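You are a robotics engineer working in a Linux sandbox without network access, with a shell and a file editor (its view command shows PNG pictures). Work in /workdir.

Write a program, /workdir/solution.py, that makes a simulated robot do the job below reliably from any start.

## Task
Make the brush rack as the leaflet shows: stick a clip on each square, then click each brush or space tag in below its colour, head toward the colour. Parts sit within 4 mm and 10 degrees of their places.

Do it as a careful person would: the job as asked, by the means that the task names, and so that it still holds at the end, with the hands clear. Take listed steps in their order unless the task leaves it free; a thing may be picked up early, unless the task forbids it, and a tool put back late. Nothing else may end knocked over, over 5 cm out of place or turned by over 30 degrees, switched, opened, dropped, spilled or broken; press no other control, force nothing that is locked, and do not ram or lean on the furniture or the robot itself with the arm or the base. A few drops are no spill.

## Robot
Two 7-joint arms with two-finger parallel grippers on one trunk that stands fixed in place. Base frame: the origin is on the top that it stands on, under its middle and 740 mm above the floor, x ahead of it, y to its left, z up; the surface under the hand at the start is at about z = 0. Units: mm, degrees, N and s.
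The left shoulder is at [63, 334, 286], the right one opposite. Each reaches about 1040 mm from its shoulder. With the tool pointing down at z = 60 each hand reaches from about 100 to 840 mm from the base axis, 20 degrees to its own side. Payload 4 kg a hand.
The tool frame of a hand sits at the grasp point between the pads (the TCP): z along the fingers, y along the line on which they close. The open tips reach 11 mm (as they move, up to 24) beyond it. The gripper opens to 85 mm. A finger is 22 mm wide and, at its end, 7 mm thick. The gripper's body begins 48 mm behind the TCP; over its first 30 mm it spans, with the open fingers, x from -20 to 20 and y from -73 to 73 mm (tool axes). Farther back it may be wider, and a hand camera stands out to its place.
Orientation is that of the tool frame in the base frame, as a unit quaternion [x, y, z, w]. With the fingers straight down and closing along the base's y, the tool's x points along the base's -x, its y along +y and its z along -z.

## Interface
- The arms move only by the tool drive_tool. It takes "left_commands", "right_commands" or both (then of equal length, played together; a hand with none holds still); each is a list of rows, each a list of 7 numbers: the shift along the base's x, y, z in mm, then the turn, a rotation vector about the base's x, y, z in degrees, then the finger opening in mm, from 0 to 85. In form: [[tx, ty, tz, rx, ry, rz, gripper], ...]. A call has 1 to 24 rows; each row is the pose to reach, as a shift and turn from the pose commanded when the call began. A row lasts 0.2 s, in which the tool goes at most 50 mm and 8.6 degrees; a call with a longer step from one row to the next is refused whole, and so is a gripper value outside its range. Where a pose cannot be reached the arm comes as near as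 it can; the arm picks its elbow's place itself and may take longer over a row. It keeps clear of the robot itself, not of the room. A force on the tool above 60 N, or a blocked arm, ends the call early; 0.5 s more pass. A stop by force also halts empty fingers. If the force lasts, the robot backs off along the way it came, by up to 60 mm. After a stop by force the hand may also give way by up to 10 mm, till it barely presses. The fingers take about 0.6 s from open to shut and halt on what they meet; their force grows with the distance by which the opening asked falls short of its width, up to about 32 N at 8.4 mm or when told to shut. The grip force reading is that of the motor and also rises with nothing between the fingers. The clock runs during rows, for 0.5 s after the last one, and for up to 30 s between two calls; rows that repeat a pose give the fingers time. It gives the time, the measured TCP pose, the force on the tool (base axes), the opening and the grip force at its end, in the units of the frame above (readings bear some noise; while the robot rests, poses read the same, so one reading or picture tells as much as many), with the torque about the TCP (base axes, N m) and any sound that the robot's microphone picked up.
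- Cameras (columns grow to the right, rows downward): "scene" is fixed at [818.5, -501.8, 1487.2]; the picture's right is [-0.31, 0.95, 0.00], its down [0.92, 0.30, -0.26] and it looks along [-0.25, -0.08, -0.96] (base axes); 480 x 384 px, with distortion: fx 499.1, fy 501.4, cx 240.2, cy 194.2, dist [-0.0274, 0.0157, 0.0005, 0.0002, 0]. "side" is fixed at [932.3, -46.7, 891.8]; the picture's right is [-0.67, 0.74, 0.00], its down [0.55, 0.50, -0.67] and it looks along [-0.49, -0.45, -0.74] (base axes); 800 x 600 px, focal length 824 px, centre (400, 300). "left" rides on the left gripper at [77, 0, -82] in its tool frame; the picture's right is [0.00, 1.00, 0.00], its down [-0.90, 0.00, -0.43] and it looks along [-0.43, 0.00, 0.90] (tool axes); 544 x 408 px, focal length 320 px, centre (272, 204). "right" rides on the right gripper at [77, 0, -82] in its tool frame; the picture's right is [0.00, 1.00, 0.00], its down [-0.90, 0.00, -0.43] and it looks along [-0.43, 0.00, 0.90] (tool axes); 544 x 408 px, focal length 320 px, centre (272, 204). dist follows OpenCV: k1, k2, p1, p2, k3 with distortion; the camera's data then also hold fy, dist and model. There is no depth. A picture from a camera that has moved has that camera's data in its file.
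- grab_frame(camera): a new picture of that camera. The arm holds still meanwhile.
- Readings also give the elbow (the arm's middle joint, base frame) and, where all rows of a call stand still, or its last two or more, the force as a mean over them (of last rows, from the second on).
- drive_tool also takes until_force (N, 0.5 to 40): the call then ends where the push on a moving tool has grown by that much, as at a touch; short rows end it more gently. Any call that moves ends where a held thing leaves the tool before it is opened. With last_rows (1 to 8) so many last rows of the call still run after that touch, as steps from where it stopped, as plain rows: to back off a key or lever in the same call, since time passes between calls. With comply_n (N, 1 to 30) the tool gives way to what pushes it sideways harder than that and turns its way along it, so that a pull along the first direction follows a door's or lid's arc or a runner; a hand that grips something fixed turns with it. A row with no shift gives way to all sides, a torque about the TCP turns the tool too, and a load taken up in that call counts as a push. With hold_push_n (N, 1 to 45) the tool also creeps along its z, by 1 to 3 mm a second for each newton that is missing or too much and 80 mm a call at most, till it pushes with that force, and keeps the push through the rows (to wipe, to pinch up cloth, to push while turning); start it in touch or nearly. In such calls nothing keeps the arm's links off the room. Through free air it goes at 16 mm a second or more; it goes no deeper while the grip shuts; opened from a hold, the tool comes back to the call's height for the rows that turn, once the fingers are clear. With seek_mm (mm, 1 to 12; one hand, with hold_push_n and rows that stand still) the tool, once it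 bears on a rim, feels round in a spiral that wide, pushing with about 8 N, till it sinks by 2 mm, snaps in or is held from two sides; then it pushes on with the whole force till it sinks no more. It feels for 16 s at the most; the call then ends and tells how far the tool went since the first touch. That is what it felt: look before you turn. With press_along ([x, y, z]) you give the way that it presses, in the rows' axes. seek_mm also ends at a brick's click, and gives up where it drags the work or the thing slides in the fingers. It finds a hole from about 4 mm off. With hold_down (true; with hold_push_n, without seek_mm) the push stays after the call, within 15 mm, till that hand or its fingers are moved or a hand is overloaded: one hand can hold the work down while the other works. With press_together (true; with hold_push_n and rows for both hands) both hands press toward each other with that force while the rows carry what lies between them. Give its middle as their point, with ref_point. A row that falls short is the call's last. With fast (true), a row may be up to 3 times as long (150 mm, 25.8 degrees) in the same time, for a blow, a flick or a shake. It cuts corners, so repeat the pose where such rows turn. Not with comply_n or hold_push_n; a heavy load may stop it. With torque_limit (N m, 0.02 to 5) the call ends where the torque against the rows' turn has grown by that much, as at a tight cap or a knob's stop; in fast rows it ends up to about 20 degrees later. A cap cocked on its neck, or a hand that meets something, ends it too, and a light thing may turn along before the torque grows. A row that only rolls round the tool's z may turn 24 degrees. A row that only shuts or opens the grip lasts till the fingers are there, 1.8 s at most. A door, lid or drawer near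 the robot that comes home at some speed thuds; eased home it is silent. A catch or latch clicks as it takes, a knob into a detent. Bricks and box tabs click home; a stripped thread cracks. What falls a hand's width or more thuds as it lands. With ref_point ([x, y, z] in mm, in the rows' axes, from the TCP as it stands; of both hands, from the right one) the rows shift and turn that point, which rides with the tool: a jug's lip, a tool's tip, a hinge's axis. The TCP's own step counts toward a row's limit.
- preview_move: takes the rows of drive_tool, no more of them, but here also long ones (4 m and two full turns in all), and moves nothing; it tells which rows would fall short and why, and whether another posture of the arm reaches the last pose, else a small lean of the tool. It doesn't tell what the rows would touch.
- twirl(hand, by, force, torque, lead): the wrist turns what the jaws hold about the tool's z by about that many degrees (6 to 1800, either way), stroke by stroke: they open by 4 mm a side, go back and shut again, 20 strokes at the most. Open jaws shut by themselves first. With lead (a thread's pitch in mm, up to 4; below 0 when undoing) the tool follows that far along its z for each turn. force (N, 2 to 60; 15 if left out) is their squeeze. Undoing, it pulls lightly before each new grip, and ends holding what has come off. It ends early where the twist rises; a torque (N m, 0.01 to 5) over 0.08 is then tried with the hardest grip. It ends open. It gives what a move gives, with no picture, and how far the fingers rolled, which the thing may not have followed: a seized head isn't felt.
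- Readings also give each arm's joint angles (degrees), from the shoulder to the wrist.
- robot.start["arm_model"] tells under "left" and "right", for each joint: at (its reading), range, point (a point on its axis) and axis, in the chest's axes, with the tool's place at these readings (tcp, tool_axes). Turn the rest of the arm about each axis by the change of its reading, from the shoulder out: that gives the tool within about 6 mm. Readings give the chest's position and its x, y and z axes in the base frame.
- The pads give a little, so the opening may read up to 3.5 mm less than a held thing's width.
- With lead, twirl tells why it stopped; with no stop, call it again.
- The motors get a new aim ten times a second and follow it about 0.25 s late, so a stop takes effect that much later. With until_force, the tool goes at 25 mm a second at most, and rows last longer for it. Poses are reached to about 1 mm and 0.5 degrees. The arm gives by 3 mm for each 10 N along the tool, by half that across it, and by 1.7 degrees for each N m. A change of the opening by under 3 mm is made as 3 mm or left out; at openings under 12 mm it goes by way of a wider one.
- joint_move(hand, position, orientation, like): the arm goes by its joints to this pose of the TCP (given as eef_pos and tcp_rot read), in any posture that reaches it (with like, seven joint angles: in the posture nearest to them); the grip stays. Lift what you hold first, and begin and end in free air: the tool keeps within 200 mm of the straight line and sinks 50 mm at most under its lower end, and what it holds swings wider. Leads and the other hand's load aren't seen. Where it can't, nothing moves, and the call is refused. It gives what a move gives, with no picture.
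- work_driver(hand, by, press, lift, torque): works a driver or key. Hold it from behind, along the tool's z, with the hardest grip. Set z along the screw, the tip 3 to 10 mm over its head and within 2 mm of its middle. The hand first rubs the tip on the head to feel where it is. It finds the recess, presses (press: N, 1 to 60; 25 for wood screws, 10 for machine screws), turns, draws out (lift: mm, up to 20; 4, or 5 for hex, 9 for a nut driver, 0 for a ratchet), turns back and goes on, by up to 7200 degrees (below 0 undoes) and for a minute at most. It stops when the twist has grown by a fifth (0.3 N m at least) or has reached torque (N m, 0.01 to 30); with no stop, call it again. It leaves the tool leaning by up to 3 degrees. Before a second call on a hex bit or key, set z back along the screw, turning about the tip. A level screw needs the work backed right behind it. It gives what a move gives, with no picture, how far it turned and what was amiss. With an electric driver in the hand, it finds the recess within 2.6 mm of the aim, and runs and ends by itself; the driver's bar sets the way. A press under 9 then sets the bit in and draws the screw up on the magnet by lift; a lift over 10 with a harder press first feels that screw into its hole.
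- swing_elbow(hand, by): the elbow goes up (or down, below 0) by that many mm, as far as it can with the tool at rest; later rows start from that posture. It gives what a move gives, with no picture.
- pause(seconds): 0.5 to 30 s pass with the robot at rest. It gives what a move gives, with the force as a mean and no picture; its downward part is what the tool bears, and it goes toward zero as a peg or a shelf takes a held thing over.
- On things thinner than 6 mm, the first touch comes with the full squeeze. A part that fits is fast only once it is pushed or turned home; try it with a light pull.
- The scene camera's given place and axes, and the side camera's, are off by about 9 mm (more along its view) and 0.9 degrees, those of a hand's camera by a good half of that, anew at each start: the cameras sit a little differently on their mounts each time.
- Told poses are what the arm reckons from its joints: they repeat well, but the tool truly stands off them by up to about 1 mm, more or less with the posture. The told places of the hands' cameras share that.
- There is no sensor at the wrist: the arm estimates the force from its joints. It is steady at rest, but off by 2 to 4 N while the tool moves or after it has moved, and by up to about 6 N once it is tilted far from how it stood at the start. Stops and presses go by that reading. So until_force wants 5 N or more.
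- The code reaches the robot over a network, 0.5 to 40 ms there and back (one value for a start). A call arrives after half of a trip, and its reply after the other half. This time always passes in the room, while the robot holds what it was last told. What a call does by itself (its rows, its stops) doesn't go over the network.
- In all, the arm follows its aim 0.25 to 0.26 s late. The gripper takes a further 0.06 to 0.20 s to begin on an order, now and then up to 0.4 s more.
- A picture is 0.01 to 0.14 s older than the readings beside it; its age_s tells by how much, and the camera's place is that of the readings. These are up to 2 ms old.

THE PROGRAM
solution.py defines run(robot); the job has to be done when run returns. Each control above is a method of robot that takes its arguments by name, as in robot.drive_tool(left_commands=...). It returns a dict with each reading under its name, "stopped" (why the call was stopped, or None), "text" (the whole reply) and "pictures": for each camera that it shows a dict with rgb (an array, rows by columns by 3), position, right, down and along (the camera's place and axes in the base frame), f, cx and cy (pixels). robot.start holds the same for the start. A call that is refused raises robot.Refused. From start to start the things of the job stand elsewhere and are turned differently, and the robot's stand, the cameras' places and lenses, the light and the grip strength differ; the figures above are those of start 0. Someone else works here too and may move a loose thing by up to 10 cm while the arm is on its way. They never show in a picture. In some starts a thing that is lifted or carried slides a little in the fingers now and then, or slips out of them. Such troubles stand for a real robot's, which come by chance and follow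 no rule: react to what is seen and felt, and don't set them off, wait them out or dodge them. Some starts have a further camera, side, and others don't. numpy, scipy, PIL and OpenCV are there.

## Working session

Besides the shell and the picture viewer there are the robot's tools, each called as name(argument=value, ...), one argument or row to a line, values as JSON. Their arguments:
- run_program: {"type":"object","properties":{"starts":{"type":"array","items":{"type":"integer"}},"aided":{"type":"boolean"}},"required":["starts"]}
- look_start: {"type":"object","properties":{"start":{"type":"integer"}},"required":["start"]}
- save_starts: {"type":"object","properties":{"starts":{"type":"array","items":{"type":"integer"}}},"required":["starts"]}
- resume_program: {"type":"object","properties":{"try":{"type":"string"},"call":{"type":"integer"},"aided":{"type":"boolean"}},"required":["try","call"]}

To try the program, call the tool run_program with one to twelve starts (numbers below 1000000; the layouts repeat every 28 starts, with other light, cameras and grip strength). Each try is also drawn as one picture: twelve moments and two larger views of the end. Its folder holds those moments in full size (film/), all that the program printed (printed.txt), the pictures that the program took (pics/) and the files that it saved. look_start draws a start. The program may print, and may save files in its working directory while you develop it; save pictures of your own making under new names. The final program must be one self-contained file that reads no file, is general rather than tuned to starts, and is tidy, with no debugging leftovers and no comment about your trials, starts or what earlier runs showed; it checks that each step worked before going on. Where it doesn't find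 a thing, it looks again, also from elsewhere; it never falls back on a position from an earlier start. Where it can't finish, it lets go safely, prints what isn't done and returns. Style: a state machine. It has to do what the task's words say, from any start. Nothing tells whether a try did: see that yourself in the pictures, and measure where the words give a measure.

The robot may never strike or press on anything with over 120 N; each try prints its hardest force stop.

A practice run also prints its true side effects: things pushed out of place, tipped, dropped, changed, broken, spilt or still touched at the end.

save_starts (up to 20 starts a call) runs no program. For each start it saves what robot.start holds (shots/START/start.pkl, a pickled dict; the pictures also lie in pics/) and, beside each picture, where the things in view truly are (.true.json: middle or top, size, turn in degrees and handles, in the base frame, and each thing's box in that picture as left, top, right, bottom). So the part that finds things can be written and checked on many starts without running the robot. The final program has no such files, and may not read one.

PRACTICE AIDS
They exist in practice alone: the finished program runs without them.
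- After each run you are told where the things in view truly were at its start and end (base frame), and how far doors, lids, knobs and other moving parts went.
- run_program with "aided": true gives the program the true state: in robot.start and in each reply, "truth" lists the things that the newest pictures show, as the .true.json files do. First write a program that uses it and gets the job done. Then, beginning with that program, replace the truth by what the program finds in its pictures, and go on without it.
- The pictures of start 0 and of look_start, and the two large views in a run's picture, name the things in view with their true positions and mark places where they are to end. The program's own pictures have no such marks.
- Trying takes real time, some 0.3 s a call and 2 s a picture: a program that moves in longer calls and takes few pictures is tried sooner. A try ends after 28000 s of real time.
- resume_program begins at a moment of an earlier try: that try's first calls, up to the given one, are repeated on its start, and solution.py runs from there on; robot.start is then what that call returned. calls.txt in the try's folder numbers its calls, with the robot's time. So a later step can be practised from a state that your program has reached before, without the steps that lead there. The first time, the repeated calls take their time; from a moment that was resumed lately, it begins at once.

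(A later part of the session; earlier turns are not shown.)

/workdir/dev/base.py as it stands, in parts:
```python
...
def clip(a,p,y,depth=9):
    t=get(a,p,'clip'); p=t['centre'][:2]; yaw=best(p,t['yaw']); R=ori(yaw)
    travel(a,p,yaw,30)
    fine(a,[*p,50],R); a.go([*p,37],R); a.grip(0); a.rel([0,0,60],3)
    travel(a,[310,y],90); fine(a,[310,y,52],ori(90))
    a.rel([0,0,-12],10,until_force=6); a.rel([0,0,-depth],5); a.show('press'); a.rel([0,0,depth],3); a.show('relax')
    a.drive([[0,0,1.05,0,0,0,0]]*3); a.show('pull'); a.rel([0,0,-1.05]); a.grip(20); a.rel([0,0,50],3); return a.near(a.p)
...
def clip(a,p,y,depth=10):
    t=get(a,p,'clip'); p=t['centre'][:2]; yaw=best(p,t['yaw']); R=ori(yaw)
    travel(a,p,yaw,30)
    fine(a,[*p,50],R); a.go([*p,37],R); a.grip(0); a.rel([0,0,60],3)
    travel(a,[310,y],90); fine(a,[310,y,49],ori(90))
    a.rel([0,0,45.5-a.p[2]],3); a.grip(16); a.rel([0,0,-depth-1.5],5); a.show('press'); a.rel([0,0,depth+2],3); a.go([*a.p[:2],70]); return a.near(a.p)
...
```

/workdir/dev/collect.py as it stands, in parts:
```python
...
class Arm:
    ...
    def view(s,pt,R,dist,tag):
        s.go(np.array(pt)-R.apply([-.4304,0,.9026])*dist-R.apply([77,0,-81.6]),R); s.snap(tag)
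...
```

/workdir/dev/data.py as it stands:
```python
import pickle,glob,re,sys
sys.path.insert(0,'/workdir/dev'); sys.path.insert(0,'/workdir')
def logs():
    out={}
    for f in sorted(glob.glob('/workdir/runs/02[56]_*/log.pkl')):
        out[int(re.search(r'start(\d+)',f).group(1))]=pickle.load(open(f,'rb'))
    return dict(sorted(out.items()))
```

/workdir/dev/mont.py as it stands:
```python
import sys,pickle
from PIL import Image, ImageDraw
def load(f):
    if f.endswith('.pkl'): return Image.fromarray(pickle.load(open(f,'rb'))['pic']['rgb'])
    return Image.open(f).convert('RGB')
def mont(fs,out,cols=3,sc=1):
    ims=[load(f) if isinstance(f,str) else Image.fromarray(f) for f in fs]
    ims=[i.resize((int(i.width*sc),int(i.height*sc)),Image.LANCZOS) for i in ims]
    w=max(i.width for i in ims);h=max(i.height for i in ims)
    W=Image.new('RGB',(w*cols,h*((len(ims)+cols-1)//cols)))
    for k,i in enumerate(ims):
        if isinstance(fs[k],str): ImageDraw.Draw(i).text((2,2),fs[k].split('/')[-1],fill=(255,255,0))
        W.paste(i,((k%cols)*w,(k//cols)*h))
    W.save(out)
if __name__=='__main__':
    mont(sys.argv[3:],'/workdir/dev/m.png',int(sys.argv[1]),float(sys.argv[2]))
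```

View /workdir/dev/m.png

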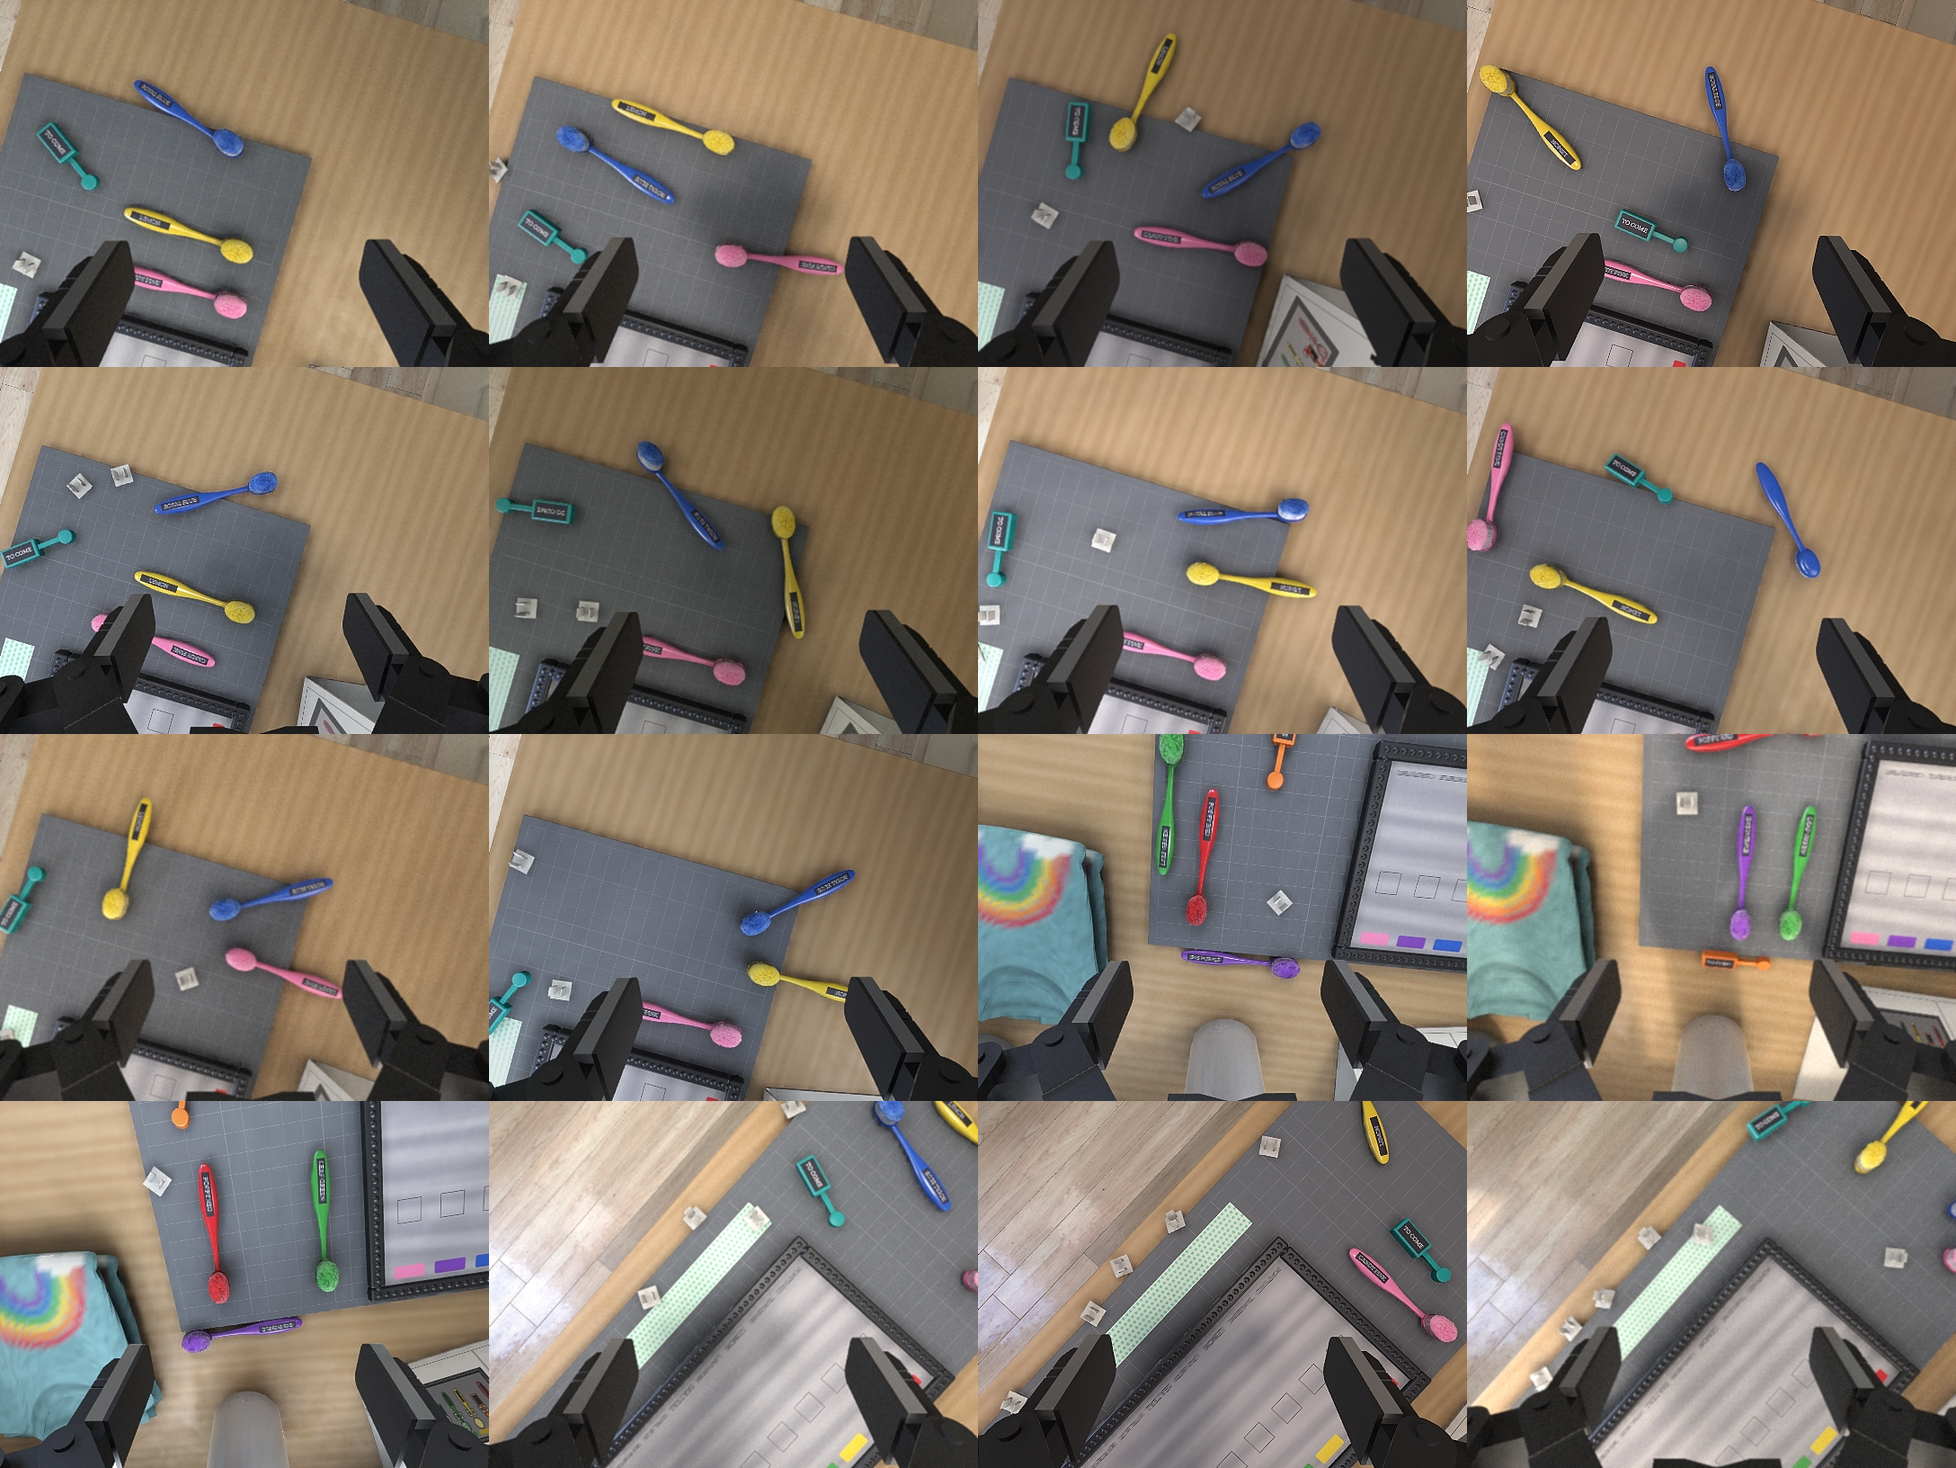

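```bash
cd /workdir && python3 - <<'EOF'
import sys; sys.path.insert(0,'/workdir/dev')
from data import *; from mont import mont
import random; random.seed(1)
D=logs()
ims=[]
for s in D:
    E=[e for e in D[s]['log'] if 'clip' in e['tag']]
    for e in random.sample(E,4): ims.append(e['pic']['rgb'][204-42:204+42,272-42:272+42])
mont(ims,'/workdir/dev/m.png',8,2.6)
EOF
```

```text
(no output)
```

View /workdir/dev/m.png

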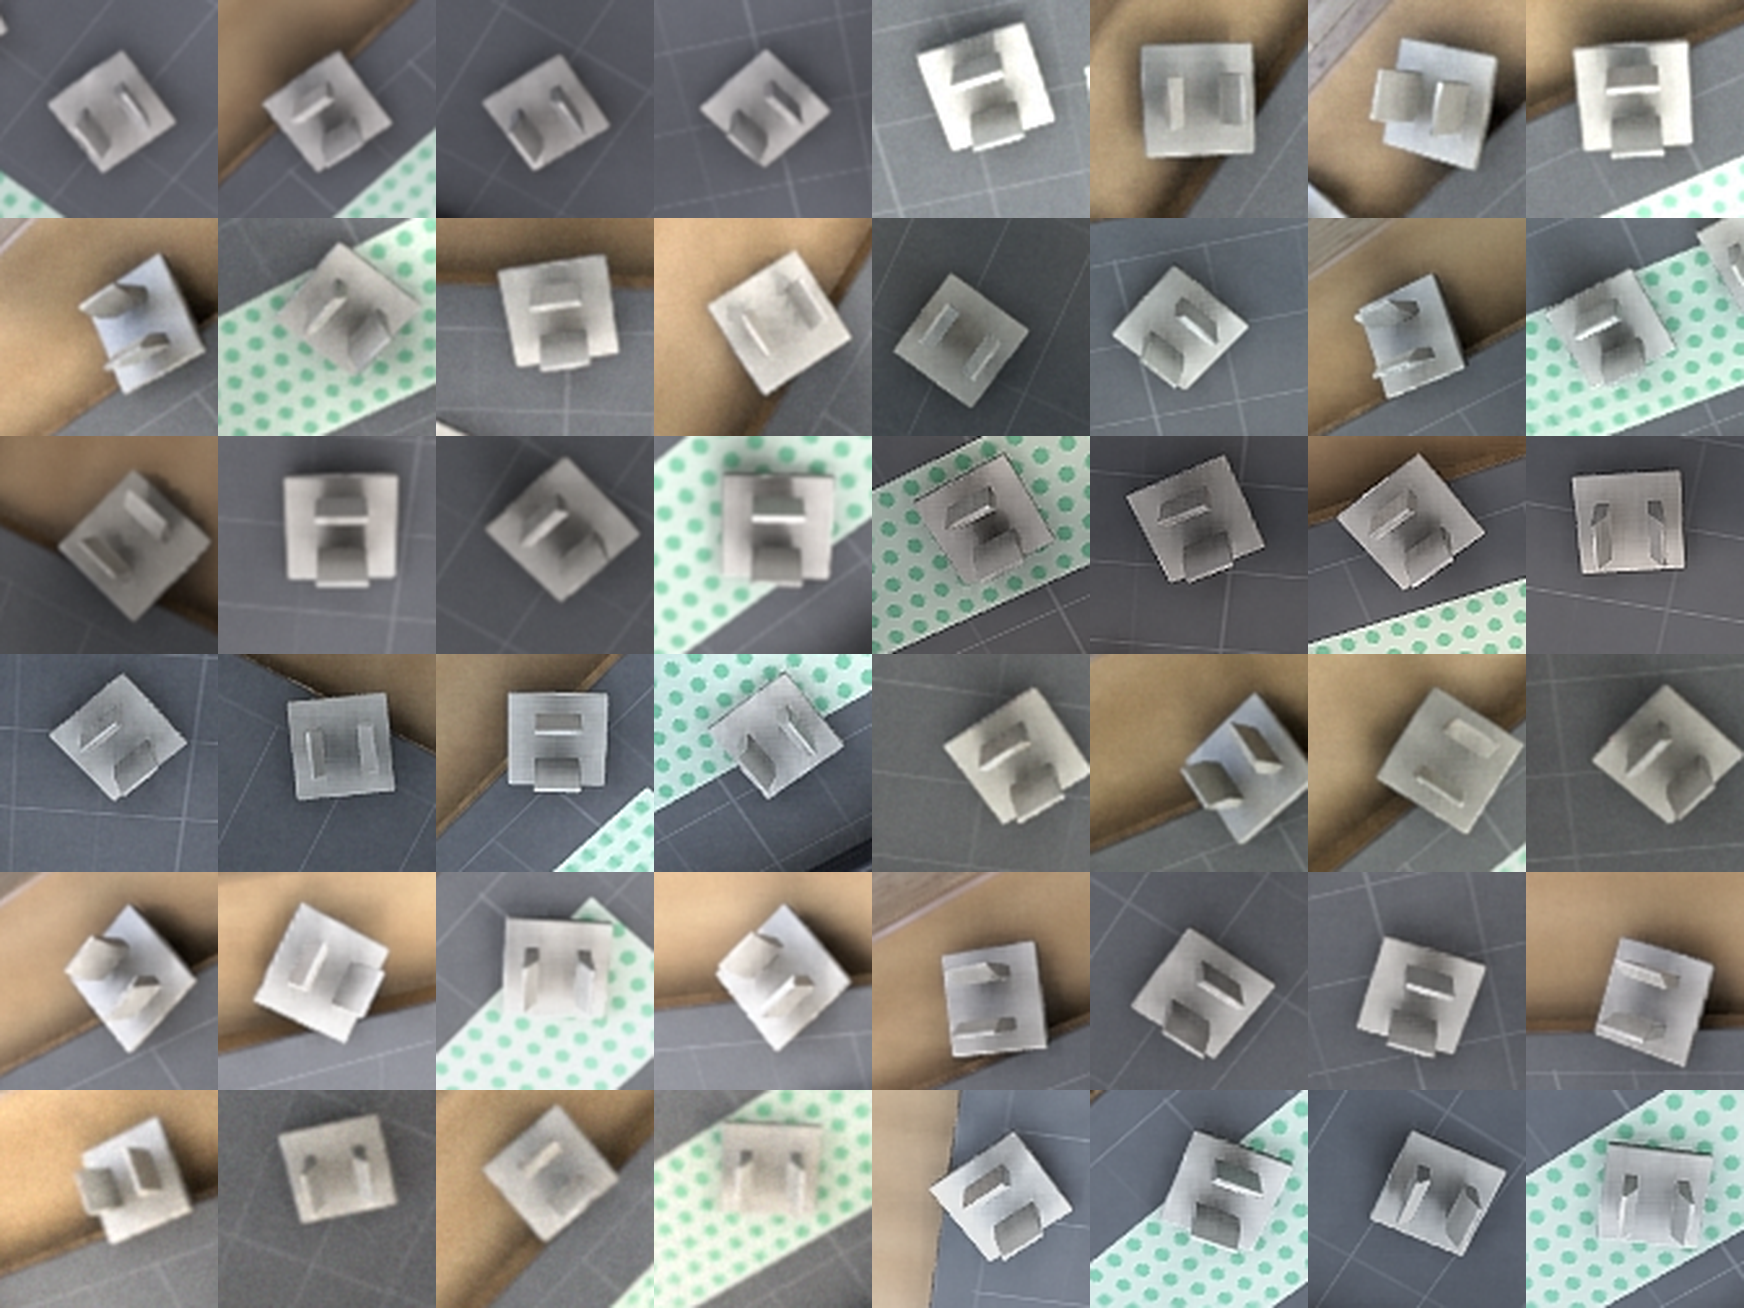

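```bash
cd /workdir && cat > src/a_geometry.py <<'EOF'
"""Builds the brush rack: a clip on every square, then every brush and tag clicked in below its colour."""
from dataclasses import dataclass
from functools import cached_property
from itertools import product

import cv2
import numpy as np
from scipy import ndimage
from scipy.spatial.transform import Rotation

# ---------------------------------------------------------------- geometry (mm, degrees)

X, Y, Z = np.eye(3)


def turn(vector):
    """Rotation matrix of a rotation vector in degrees."""
    return cv2.Rodrigues(np.radians(np.asarray(vector, float)))[0]


def turn_vector(matrix):
    return Rotation.from_matrix(matrix).as_rotvec(degrees=True)


def unit(v):
    return v / np.maximum(np.linalg.norm(v, axis=-1, keepdims=True), 1e-9)


def angle(a, b):
    return np.degrees(np.arccos(np.clip(unit(a) @ unit(b), -1, 1)))


def swing(a, b):
    """Rotation vector of the least turn that takes direction a to direction b."""
    return unit(np.cross(a, b)) * angle(a, b)


def heading(v):
    return np.degrees(np.arctan2(v[1], v[0]))


def flat(v):
    return v * [1, 1, 0]


def apart(a, b):
    """Distance seen from above."""
    return np.linalg.norm(flat(a - b), axis=-1)


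@dataclass
class Pose:
    R: np.ndarray
    p: np.ndarray

    def __call__(self, points):
        return np.asarray(points, float) @ self.R.T + self.p

    def __matmul__(self, other):
        return Pose(self.R @ other.R, self(other.p))

    def inverse(self):
        return Pose(self.R.T, -self.p @ self.R)

    def moved(self, shift, rotation=(0, 0, 0)):
        """Shifted, and turned about its own origin, along the outer axes."""
        return Pose(turn(rotation) @ self.R, self.p + shift)

    @property
    def tilt(self):
        return angle(self.R @ Z, Z)


def level_pose(position, yaw=0.0):
    return Pose(turn(Z * yaw), np.array(position, float))


def box(xs, ys, zs):
    return np.array(list(product(xs, ys, zs)), float)

EOF
cat > src/b_vision.py <<'EOF'

# ---------------------------------------------------------------- pictures

# The hand camera in the tool frame as told; its axes are the picture's right, down and along.
CAMERA = Pose(np.array([Y, unit(np.array([-0.903, 0, -0.43])), unit(np.array([-0.43, 0, 0.903]))]).T,
              np.array([77.0, 0.0, -81.6]))


def tip_depth(opening):
    """How far the fingertips reach beyond the TCP."""
    return np.interp(opening, [10, 22, 40, 60, 85], [24.4, 24.2, 22.6, 19.0, 11.0])


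def finger_hulls(opening):
    """Convex pieces, in the tool frame, that cover the fingers and their links."""
    half, tip = opening / 2, tip_depth(opening)
    pad = np.vstack([box((-11, 11), (half, half + 7), (tip,)), box((-11, 11), (half, half + 13), (tip - 6, tip - 40))])
    link = np.vstack([box((-14, 14), (half, half + 24), (tip - 38, tip - 50)), box((-20, 20), (4, 62), (-75,))])
    return [hull * [1, side, 1] for hull in (pad, link) for side in (-1, 1)]


def fill(mask, pixels, value=1):
    hull = cv2.convexHull(np.round(np.clip(pixels, -4000, 4000) * 8).astype(np.int32))
    cv2.fillConvexPoly(mask, hull, value, shift=3)


def sample(image, pixels):
    pixels = np.asarray(pixels, np.float32)
    grid = pixels.reshape(-1, pixels.shape[-2], 2)
    values = cv2.remap(image, grid, None, cv2.INTER_LINEAR, borderMode=cv2.BORDER_REPLICATE)
    return values.reshape(pixels.shape[:-1] + image.shape[2:])


class Optics:
    """What is learnt about the hand camera in this run: its true seat and its colour cast."""

    def __init__(self):
        self.seat = level_pose([0, 0, 0])
        self.white = np.ones(3, np.float32)


class View:
    """One picture of the hand camera."""

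    def __init__(self, picture, optics, opening):
        self.picture, self.optics, self.opening = picture, optics, opening
        axes = np.array([picture["right"], picture["down"], picture["along"]], float).T
        self.told = Pose(Rotation.from_matrix(axes).as_matrix(), np.array(picture["position"], float))
        self.tool = self.told @ CAMERA.inverse()
        self.f = picture["f"]
        self.middle = np.array([picture["cx"], picture["cy"]]) - 0.5
        self.shape = picture["rgb"].shape[:2]

    @property
    def camera(self):
        return self.told @ self.optics.seat

    def project(self, points, seat=None):
        local = (self.told @ (seat or self.optics.seat)).inverse()(points)
        return self.middle + self.f * local[..., :2] / np.maximum(local[..., 2:], 1.0)

    def ground(self, pixels, z):
        """Where the rays through these pixels meet the level z."""
        camera, slope = self.camera, (np.asarray(pixels, float) - self.middle) / self.f
        rays = np.concatenate([slope, np.ones_like(slope[..., :1])], -1) @ camera.R.T
        return camera.p + rays * (z - camera.p[2]) / np.minimum(rays[..., 2:], -1e-3)

    def scale(self, point):
        """Pixels for each mm at this point."""
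        return self.f / max(self.camera.inverse()(point)[2], 20.0)

    def shows(self, points):
        return sample(self.clear, self.project(np.atleast_2d(points))) > 0.99

    @cached_property
    def clear(self):
        """1 where the fingers hide nothing."""
        hidden = np.zeros(self.shape, np.uint8)
        for hull in finger_hulls(self.opening):
            fill(hidden, self.project(self.tool(hull)))
        hidden[[0, -1]] = hidden[:, [0, -1]] = 1
        return 1 - cv2.dilate(hidden, np.ones((5, 5), np.uint8)).astype(np.float32)

    @cached_property
    def rgb(self):
        return cv2.GaussianBlur(self.picture["rgb"].astype(np.float32), (0, 0), 0.7) / self.optics.white

    @cached_property
    def light(self):
        return np.log(self.rgb.mean(-1) + 12)

    @cached_property
    def chroma(self):
        """Colour without brightness: its direction is the hue, its length the saturation."""
        opponents = np.array([[1, 0], [-0.5, 0.866], [-0.5, -0.866]], np.float32)
        return self.rgb @ opponents / (self.rgb.max(-1, keepdims=True) + 12)

    @cached_property
    def saturation(self):
        return np.linalg.norm(self.chroma, axis=-1)


# ---------------------------------------------------------------- fitting models to edges

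@dataclass
class Matches:
    """Model points, each with the line in the picture on which it was seen."""
    view: View
    points: np.ndarray
    pixels: np.ndarray
    normals: np.ndarray
    weights: np.ndarray

    def misses(self, pose, seat=None):
        return np.sum((self.view.project(pose(self.points), seat) - self.pixels) * self.normals, -1)


def seek(view, pose, points, normals, response, reach):
    """Looks along each normal for the peak of response(pixels, normals), which runs from 0 to 1."""
    steps = np.arange(-np.ceil(reach) - 0.5, np.ceil(reach) + 1, 0.5)
    pixels = view.project(pose(points))
    strength = response(pixels[:, None] + normals[:, None] * steps[:, None], normals)
    rows = np.arange(len(points))
    best = 1 + np.argmax((strength * np.exp(-0.3 * (steps / reach) ** 2))[:, 1:-1], 1)
    before, peak, after = (strength[rows, best + i] for i in (-1, 0, 1))
    finer = np.clip(0.5 * (after - before) / np.maximum(2 * peak - before - after, 1e-6), -1, 1)
    return Matches(view, points, pixels + normals * (steps[best] + finer / 2)[:, None], normals, np.maximum(peak, 0))


def soften(strength, half):
    strength = np.maximum(strength, 0)
    return strength / (strength + half)


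def falling(image, half):
    """Response to a drop of this image along the normal."""
    def response(pixels, normals):
        return soften(sample(image, pixels - normals[:, None]) - sample(image, pixels + normals[:, None]), half)
    return response


def dark_line(image):
    def response(pixels, normals):
        sides = np.minimum(*(sample(image, pixels + side * normals[:, None]) for side in (-2.5, 2.5)))
        return soften(sides - sample(image, pixels), 0.08)
    return response


def least_change(misses, weights, spread, slack):
    """The change, about as large as spread, that best cancels misses(change); misses over slack count less."""
    spread = np.asarray(spread, float)
    start = misses(np.zeros(len(spread)))
    slopes = np.array([(misses(step * 0.02) - start) / 0.02 for step in np.eye(len(spread))]).T * spread
    change = np.zeros(len(spread))
    for widen in (8, 4, 2, 1, 1):
        trust = weights / (1 + ((start + slopes @ change) / (slack * widen)) ** 2)
        change = -np.linalg.solve((slopes.T * trust) @ slopes + np.eye(len(spread)), (slopes.T * trust) @ start)
    return change * spread


def adjust(pose, matches, spread, slack=0.7):
    """The pose moved onto its matches; spread limits its shifts and turns along the base's axes."""
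    if not matches:
        return pose
    change = least_change(lambda d: np.concatenate([m.misses(pose.moved(d[:3], d[3:])) for m in matches]),
                          np.concatenate([m.weights for m in matches]), spread, slack)
    return pose.moved(change[:3], change[3:])


# ---------------------------------------------------------------- the frame

# The frame's origin is the middle of its board; x runs from the colours to the squares, y along their rows.
TABLE_Z, MAT_Z, BOARD_Z, RIM_Z = 0.0, 8.0, 17.0, 22.0
FRAME_HALF, RIM_WIDTH = np.array([119.0, 203.0]), 17.0
SLOTS, PITCH = 8, 45.0
SLOT_Y = PITCH * (np.arange(SLOTS) - (SLOTS - 1) / 2)
SWATCHES, SQUARES = box((-89.5,), SLOT_Y, (0,)), box((-22.0,), SLOT_Y, (0,))
SWATCH_HALF, SQUARE_HALF = np.array([7.0, 17.0, 0]), np.array([12.5, 12.5, 0])
ON_THE_LEVEL = (20, 20, 0, 0, 0, 10)


def colour_spots(view):
    """Middles and colours of the coloured patches that have the shape of a swatch."""
    count, labels, stats, _ = cv2.connectedComponentsWithStats(
        ((view.saturation > 0.2) & (view.rgb.max(-1) > 60)).astype(np.uint8), connectivity=4)
    spots = []
    for label in range(1, count):
        if not 80 < stats[label, cv2.CC_STAT_AREA] < 8000:
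            continue
        inside = labels == label
        pixels = np.argwhere(inside)[:, ::-1]
        (x, y), sides, _ = cv2.minAreaRect(view.ground(pixels, BOARD_Z)[:, :2].astype(np.float32))
        if abs(min(sides) - 14) < 4 and abs(max(sides) - 34) < 4.5 and view.clear[inside].all():
            spots.append((np.array([x, y, BOARD_Z]), np.median(view.chroma[inside], 0)))
    return spots


def discover_frame(view):
    """The frame's pose and its colours in their order, if the picture shows the whole row of them."""
    spots = colour_spots(view)
    for (first, _), (last, _) in product(spots, repeat=2):
        if abs(apart(first, last) / (PITCH * (SLOTS - 1)) - 1) > 0.07:
            continue
        row = [min(spots, key=lambda s: apart(s[0], at)) for at in np.linspace(first, last, SLOTS)]
        if apart(np.array([s[0] for s in row]), np.linspace(first, last, SLOTS)).max() > 4:
            continue
        yaw = heading(last - first) - 90
        pose = level_pose((first + last) / 2 - turn(Z * yaw) @ SWATCHES.mean(0), yaw)
        board, rim = (np.median(sample(view.light, view.project(pose(SWATCHES + X * d)))) for d in (21, -21))
        if board > rim + 0.3:
            return pose, np.array([s[1] for s in row])
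    return None


def spot_matches(view, colours):
    """The swatches in a picture, told apart by their colours."""
    found = [(np.argmin(np.linalg.norm(colours - colour, axis=1)), at) for at, colour in colour_spots(view)]
    if len(found) < 3:
        return []
    points, pixels = SWATCHES[[i for i, _ in found]], view.project([at for _, at in found])
    return [Matches(view, points, pixels, np.tile(n, (len(found), 1)), np.ones(len(found))) for n in np.eye(2)]


def frame_matches(view, pose, bare, reach):
    """The outlines of the swatches, and of the squares that are still bare."""
    sides = [(n, n + np.cross(Z, n) * t) for n in (X, Y, -X, -Y) for t in np.linspace(-0.6, 0.6, 5)]
    outward, border = np.array(sides).transpose(1, 0, 2)
    matches = []
    for middles, half, response in ((SWATCHES, SWATCH_HALF, falling(view.saturation, 0.15)),
                                    (SQUARES[list(bare)], SQUARE_HALF, dark_line(view.light))):
        if not len(middles):
            continue
        points, normals = (middles[:, None] + border * half).reshape(-1, 3), np.tile(outward, (len(middles), 1))
        seen = view.shows(pose(points - 2 * normals)) & view.shows(pose(points + 2 * normals))
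        if seen.any():
            normals = unit(view.project(pose(points + normals)) - view.project(pose(points)))
            matches.append(seek(view, pose, points[seen], normals[seen], response, reach))
    return matches


def calibrate(optics, views, pose, colours):
    """Finds the camera's seat and the frame's pose together; gives the pose and what misfit is left (pixels)."""
    def improve(pose, matches, slack):
        def misses(d):
            return np.concatenate([m.misses(pose.moved(d[:3], d[3:6]), optics.seat.moved(d[6:9], d[9:]))
                                   for m in matches])
        change = least_change(misses, np.concatenate([m.weights for m in matches]),
                              SPREAD, slack)
        left = np.median(abs(misses(change)))
        optics.seat = optics.seat.moved(change[6:9], change[9:])
        return pose.moved(change[:3], change[3:6]), left

    spots = [m for view in views for m in spot_matches(view, colours)]
    if len(spots) < 6:
        return pose, np.inf
    for slack in (5, 1.5, 1.5):
        pose, left = improve(pose, spots, slack)
    for reach in (5, 3, 2):
        pose, left = improve(pose, [m for v in views for m in frame_matches(v, pose, range(SLOTS), reach)], 0.7)
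    return pose, left
SPREAD=ON_THE_LEVEL + (5, 5, 5, 0.6, 0.6, 0.6)
EOF
cat > dev/build.sh <<'EOF'
cd /workdir; cat src/[a-z]_*.py > dev/sol.py
EOF
sh dev/build.sh; cat > dev/t_cal.py <<'EOF'
from data import *
import sol; from sol import *
np.set_printoptions(precision=2,suppress=True,linewidth=200)
def setup(d):
    L=d['log']; op=Optics()
    V=[View(e['pic'],op,85) for e in L if e['tag']=='cal']
    pose,col=discover_frame(V[0])
    b=sample(V[0].rgb,V[0].project(pose(box((-60,10,30,50),SLOT_Y,(0,))))); w=np.median(b/b.mean(1,keepdims=True),0); op.white=w
    V=[View(e['pic'],op,85) for e in L if e['tag']=='cal']
    pose,col=discover_frame(V[0])
    pose,left=calibrate(op,V,pose,col)
    return op,pose,col,left,V
if __name__=='__main__':
  for free in (0,1):
    sol.SPREAD=(20,20,5*free,0,0,10,5,5,5,.6,.6,.6)
    for s,d in logs().items():
        op,pose,col,left,V=setup(d)
        f=[t for t in d['T'] if 'frame' in t['name']][0]
        per=[]
        for v in V:
            p=pose
            for r in (3,2): p=adjust(p,frame_matches(v,p,range(8),r),ON_THE_LEVEL)
            per.append(apart(p(SQUARES[4]),pose(SQUARES[4])))
        print(s,discover_frame(View(d['log'][0]['pic'],Optics(),85)) is not None,pose.p,f['centre'][:2],'%.2f'%heading(pose.R@X),'seat',op.seat.p,turn_vector(op.seat.R),'left %.2f'%left,np.array(per),op.white)
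EOF
cd dev && time python3 t_cal.py
```

```text
Traceback (most recent call last):
  File "/workdir/dev/t_cal.py", line 17, in <module>
    op,pose,col,left,V=setup(d)
                       ~~~~~^^^
  File "/workdir/dev/t_cal.py", line 7, in setup
    pose,col=discover_frame(V[0])
    ^^^^^^^^
TypeError: cannot unpack non-iterable NoneType object

real	0m0.492s
user	0m0.564s
sys	0m0.119s
```

```bash
cd /workdir/dev && python3 - <<'EOF'
from data import *
from sol import *
from mont import mont
np.set_printoptions(precision=2,suppress=True,linewidth=200)
ims=[]
for s,d in logs().items():
    v=[View(e['pic'],Optics(),85) for e in d['log'] if e['tag']=='cal'][0]
    sp=sorted(colour_spots(v),key=lambda s:s[0][1]); print(s,len(sp),[(round(heading(c)),round(float(np.linalg.norm(c)),2)) for p,c in sp])
    if s in(0,): 
        im=v.picture['rgb'].copy(); im[v.saturation>0.2]=255; im[v.clear<1,0]=200; ims.append(im)
import pickle
for f in ['006_start0/pre','006_start0/grip','015_start0/above_-672','015_start0/pre1','005_start0/clip_top']:
    d=pickle.load(open(f'../runs/{f}.pkl','rb')); v=View(d['pic'],Optics(),d['w']); im=v.picture['rgb'].copy(); im[v.clear<1,0]=150; ims.append(im)
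mont(ims,'m.png',3,1)
EOF
```

```text
0 6 [(-3, 0.67), (51, 0.59), (123, 0.46), (-178, 0.63), (-134, 0.59), (-30, 0.35)]
1 6 [(-1, 0.68), (55, 0.62), (122, 0.46), (179, 0.6), (-136, 0.55), (-26, 0.33)]
3 7 [(-1, 0.66), (52, 0.57), (120, 0.44), (179, 0.57), (-135, 0.55), (-87, 0.45), (-24, 0.34)]
5 6 [(-1, 0.66), (52, 0.6), (123, 0.46), (179, 0.62), (-136, 0.59), (-25, 0.34)]
7 6 [(-1, 0.68), (50, 0.61), (120, 0.45), (180, 0.59), (-134, 0.57), (-27, 0.34)]
11 7 [(-1, 0.69), (48, 0.61), (118, 0.44), (179, 0.57), (-134, 0.56), (-85, 0.46), (-21, 0.37)]
13 8 [(-3, 0.66), (25, 0.6), (54, 0.59), (126, 0.46), (-177, 0.61), (-135, 0.6), (-94, 0.48), (-33, 0.33)]
16 6 [(0, 0.69), (52, 0.64), (120, 0.48), (177, 0.63), (-137, 0.57), (-22, 0.34)]
20 6 [(-2, 0.68), (52, 0.61), (122, 0.47), (-179, 0.62), (-135, 0.56), (-29, 0.32)]
21 6 [(-2, 0.69), (51, 0.61), (122, 0.45), (-179, 0.59), (-135, 0.55), (-27, 0.34)]
22 8 [(-1, 0.68), (22, 0.6), (49, 0.61), (119, 0.47), (177, 0.61), (-136, 0.56), (-84, 0.45), (-20, 0.36)]
24 6 [(-3, 0.66), (53, 0.6), (126, 0.45), (-177, 0.61), (-135, 0.57), (-36, 0.31)]
```

View /workdir/dev/m.png

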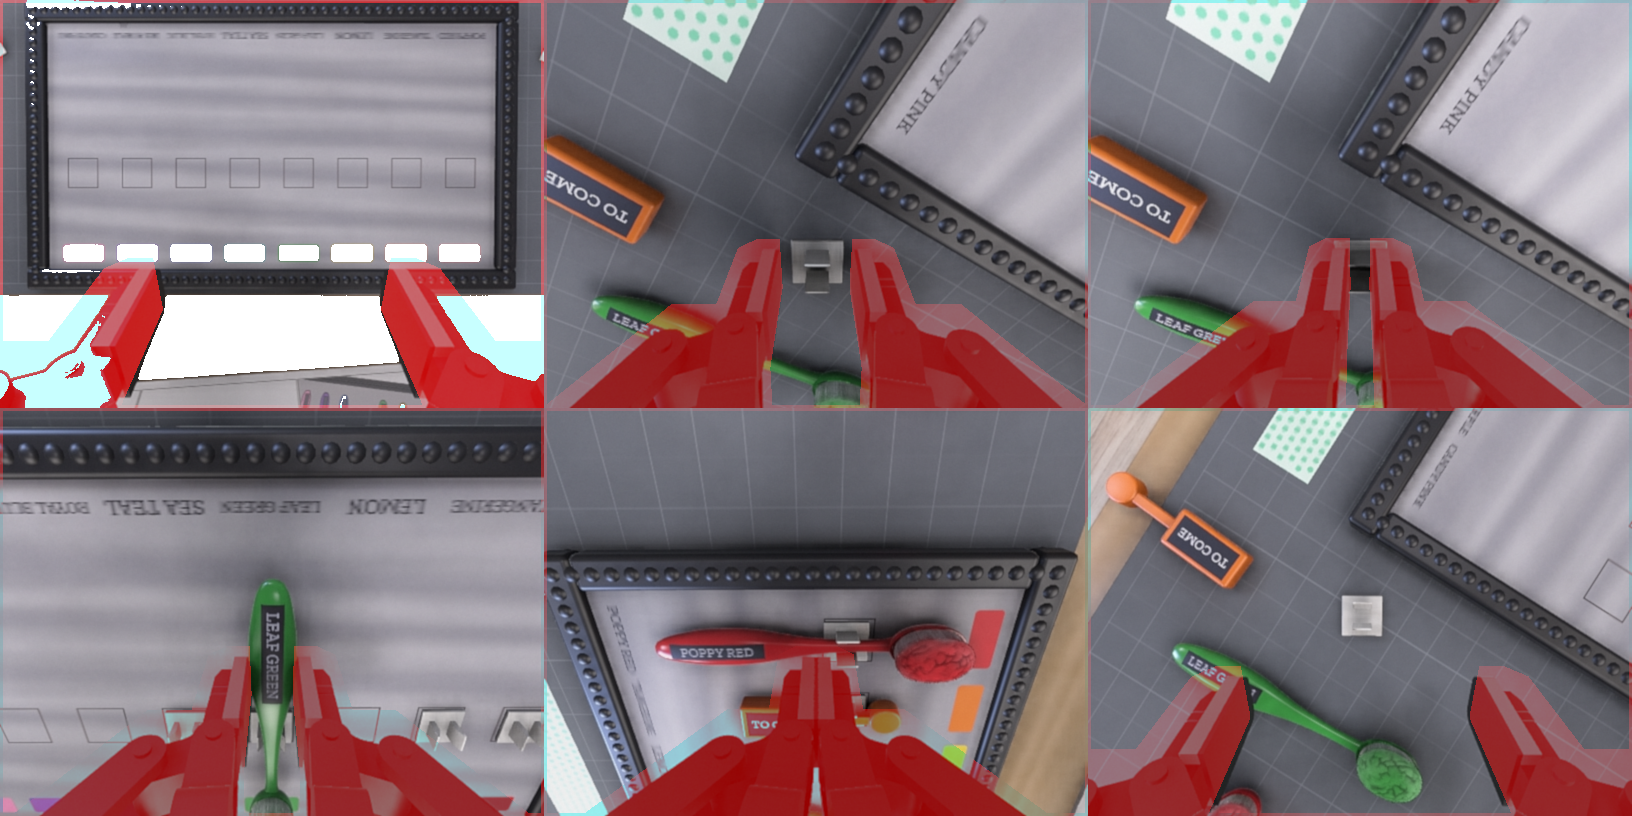

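```bash
cd /workdir && sed -i 's/ < 4.5 and view.clear\[inside\].all():/ < 4.5:/' src/b_vision.py && sh dev/build.sh && cd dev && time python3 t_cal.py
```

```text
0 False [ 332.04 -650.21   17.  ] [332.0, -650.0] 0.03 seat [ 0.71 -3.61 -8.04] [-0.3  -0.33 -0.05] left 0.36 [0.04 0.39 0.29 0.11 0.09] [0.99 0.97 1.04]
1 True [ 332.41 -649.27   17.  ] [332.0, -650.0] 0.06 seat [-1.99  1.51  9.94] [0.16 0.43 0.22] left 0.36 [0.02 0.05 0.   0.08 0.08] [1.   0.99 1.01]
3 True [ 328.11 -664.27   17.  ] [327.0, -663.0] -1.29 seat [-1.14  1.4   0.47] [ 0.15 -0.78  0.49] left 0.35 [0.19 0.17 0.06 0.15 0.05] [1.02 0.99 0.99]
5 False [ 332.03 -647.07   17.  ] [332.0, -650.0] 0.00 seat [3.14 0.11 3.85] [0.44 0.09 0.23] left 0.41 [0.07 0.13 0.13 0.26 0.2 ] [0.99 1.   1.01]
7 True [ 325.83 -642.53   17.  ] [326.0, -643.0] -0.06 seat [-1.19  1.98  7.99] [ 0.33 -0.36  0.68] left 0.36 [0.15 0.18 0.22 0.16 0.07] [1.01 0.98 1.01]
11 True [ 332.27 -650.47   17.  ] [332.0, -650.0] 0.13 seat [-0.67  1.71  1.76] [-0.23  0.35 -0.69] left 0.35 [0.24 0.1  0.05 0.15 0.1 ] [1.04 0.98 0.98]
13 True [ 332.33 -650.44   17.  ] [332.0, -650.0] -0.20 seat [ -1.81   3.35 -11.41] [0.16 0.04 0.37] left 0.35 [0.17 0.06 0.1  0.14 0.13] [0.97 0.98 1.05]
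16 True [ 327.09 -660.57   17.  ] [326.0, -661.0] -0.81 seat [-7.07 -0.81  6.05] [0.   0.18 0.53] left 0.38 [0.15 0.27 0.34 0.27 0.12] [1.01 1.   0.98]
20 True [ 332.36 -649.05   17.  ] [332.0, -650.0] -0.04 seat [-1.93  0.49  1.67] [-0.06  0.02 -0.09] left 0.38 [0.23 0.22 0.04 0.12 0.08] [1.   0.98 1.02]
21 True [ 330.47 -651.75   17.  ] [330.0, -651.0] 0.30 seat [-1.57 -3.85 -0.79] [ 0.37  0.17 -0.08] left 0.36 [0.04 0.18 0.38 0.33 0.07] [1.01 0.98 1.01]
22 True [ 325.62 -654.95   17.  ] [326.0, -654.0] -0.11 seat [ -0.91   4.37 -11.66] [ 0.27 -0.26  0.13] left 0.41 [0.31 0.14 0.24 0.2  0.25] [1.03 0.99 0.98]
24 True [ 331.94 -700.07   17.  ] [332.0, -700.0] -0.02 seat [-3.72 -2.72 -1.68] [-0.39 -0.02  0.02] left 0.37 [0.32 0.09 0.08 0.27 0.09] [0.97 0.98 1.05]
0 False [ 332.02 -650.18   17.32] [332.0, -650.0] 0.06 seat [ 0.64 -3.39 -8.36] [-0.27 -0.32 -0.08] left 0.34 [0.08 0.41 0.28 0.09 0.05] [0.99 0.97 1.04]
1 True [ 332.4  -649.26   17.13] [332.0, -650.0] 0.07 seat [-2.01  1.62  9.82] [0.17 0.44 0.21] left 0.36 [0.01 0.05 0.02 0.09 0.06] [1.   0.99 1.01]
3 True [ 328.16 -664.31   16.21] [327.0, -663.0] -1.32 seat [-1.02  0.64  1.23] [ 0.03 -0.8   0.52] left 0.34 [0.04 0.13 0.03 0.08 0.07] [1.02 0.99 0.99]
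5 False [ 332.05 -647.09   16.72] [332.0, -650.0] -0.01 seat [ 3.17 -0.17  4.12] [0.39 0.09 0.24] left 0.42 [0.12 0.13 0.11 0.24 0.2 ] [0.99 1.   1.01]
7 True [ 325.8  -642.49   17.41] [326.0, -643.0] -0.04 seat [-1.27  2.32  7.6 ] [ 0.38 -0.35  0.66] left 0.36 [0.13 0.17 0.22 0.12 0.11] [1.01 0.98 1.01]
11 True [ 332.31 -650.53   16.26] [332.0, -650.0] 0.09 seat [-0.56  1.18  2.48] [-0.29  0.32 -0.65] left 0.33 [0.21 0.12 0.02 0.12 0.03] [1.04 0.98 0.98]
13 True [ 332.37 -650.48   16.51] [332.0, -650.0] -0.23 seat [ -1.7    2.9  -10.94] [0.09 0.02 0.39] left 0.33 [0.07 0.07 0.13 0.13 0.06] [0.97 0.98 1.05]
16 True [ 327.07 -660.55   17.33] [326.0, -661.0] -0.79 seat [-7.12 -0.52  5.71] [0.05 0.19 0.51] left 0.38 [0.11 0.26 0.33 0.29 0.09] [1.01 1.   0.98]
20 True [ 332.31 -648.99   17.76] [332.0, -650.0] 0.01 seat [-2.1   1.1   0.92] [ 0.02  0.06 -0.14] left 0.36 [0.21 0.24 0.05 0.06 0.03] [1.   0.98 1.02]
21 True [ 330.48 -651.76   16.87] [330.0, -651.0] 0.30 seat [-1.55 -3.98 -0.66] [ 0.35  0.17 -0.07] left 0.35 [0.05 0.19 0.39 0.32 0.08] [1.01 0.98 1.01]
22 True [ 325.7  -655.06   15.62] [326.0, -654.0] -0.20 seat [ -0.63   3.28 -10.32] [ 0.14 -0.32  0.21] left 0.37 [0.04 0.13 0.17 0.08 0.12] [1.03 0.99 0.98]
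24 True [ 331.98 -700.13   16.31] [332.0, -700.0] -0.06 seat [-3.62 -3.26 -1.  ] [-0.46 -0.04  0.07] left 0.34 [0.27 0.07 0.1  0.26 0.06] [0.97 0.98 1.05]
real	0m8.531s
user	0m8.576s
sys	0m0.285s
```

```bash
cd /workdir && python3 - <<'EOF'
s=open('src/b_vision.py').read()
s=s.replace("SPREAD=ON_THE_LEVEL + (5, 5, 5, 0.6, 0.6, 0.6)\n","").replace("SPREAD, slack)","ON_THE_LEVEL + (4, 4, 8, 0.6, 0.6, 0.6), slack)")
open('src/b_vision.py','w').write(s)
EOF
sh dev/build.sh; cd dev; python3 - <<'EOF'
from t_cal import *
from mont import mont
from collections import defaultdict
A=defaultdict(list); C={}
for s,d in logs().items():
    op,pose,col,left,V=setup(d); C[s]=(op.seat.R,op.seat.p,op.white,pose.R,pose.p,col)
    for v in V:
        for m in frame_matches(v,pose,range(8),3):
            q=pose.inverse()(v.ground(m.pixels,17))
            for a,b in zip(m.points,q):
                sw=a[0]<-60; c=(SWATCHES if sw else SQUARES)[np.argmin(abs(SLOT_Y-a[1]))]; h=SWATCH_HALF if sw else SQUARE_HALF
                r=(a-c)[:2]/h[:2]; k=np.argmax(abs(r)); A[sw,k,np.sign(r[k])].append((b-c)[k])
for k in sorted(A): print(k,np.median(A[k]).round(2),np.std(A[k]).round(2))
pickle.dump(C,open('cal.pkl','wb'))
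D=logs(); ims=[]
for s,k in [(13,0),(13,1),(13,-1),(21,-1),(21,-2),(16,-2),(16,-3),(20,-2),(11,-2),(22,0),(22,2),(22,3)]:
    E=[e for e in D[s]['log'] if 'ink' in e['tag'] or 'space' in e['tag']]; ims.append(E[k]['pic']['rgb'][204-140:204+140,272-140:272+140])
mont(ims,'m.png',4,1.7)
EOF
```

```text
(np.False_, np.int64(0), np.float64(-1.0)) -12.47 0.25
(np.False_, np.int64(0), np.float64(1.0)) 11.98 0.24
(np.False_, np.int64(1), np.float64(-1.0)) -12.19 0.33
(np.False_, np.int64(1), np.float64(1.0)) 12.23 0.29
(np.True_, np.int64(0), np.float64(-1.0)) -6.85 0.31
(np.True_, np.int64(0), np.float64(1.0)) 7.23 0.28
(np.True_, np.int64(1), np.float64(-1.0)) -16.98 0.38
(np.True_, np.int64(1), np.float64(1.0)) 16.99 0.34
```

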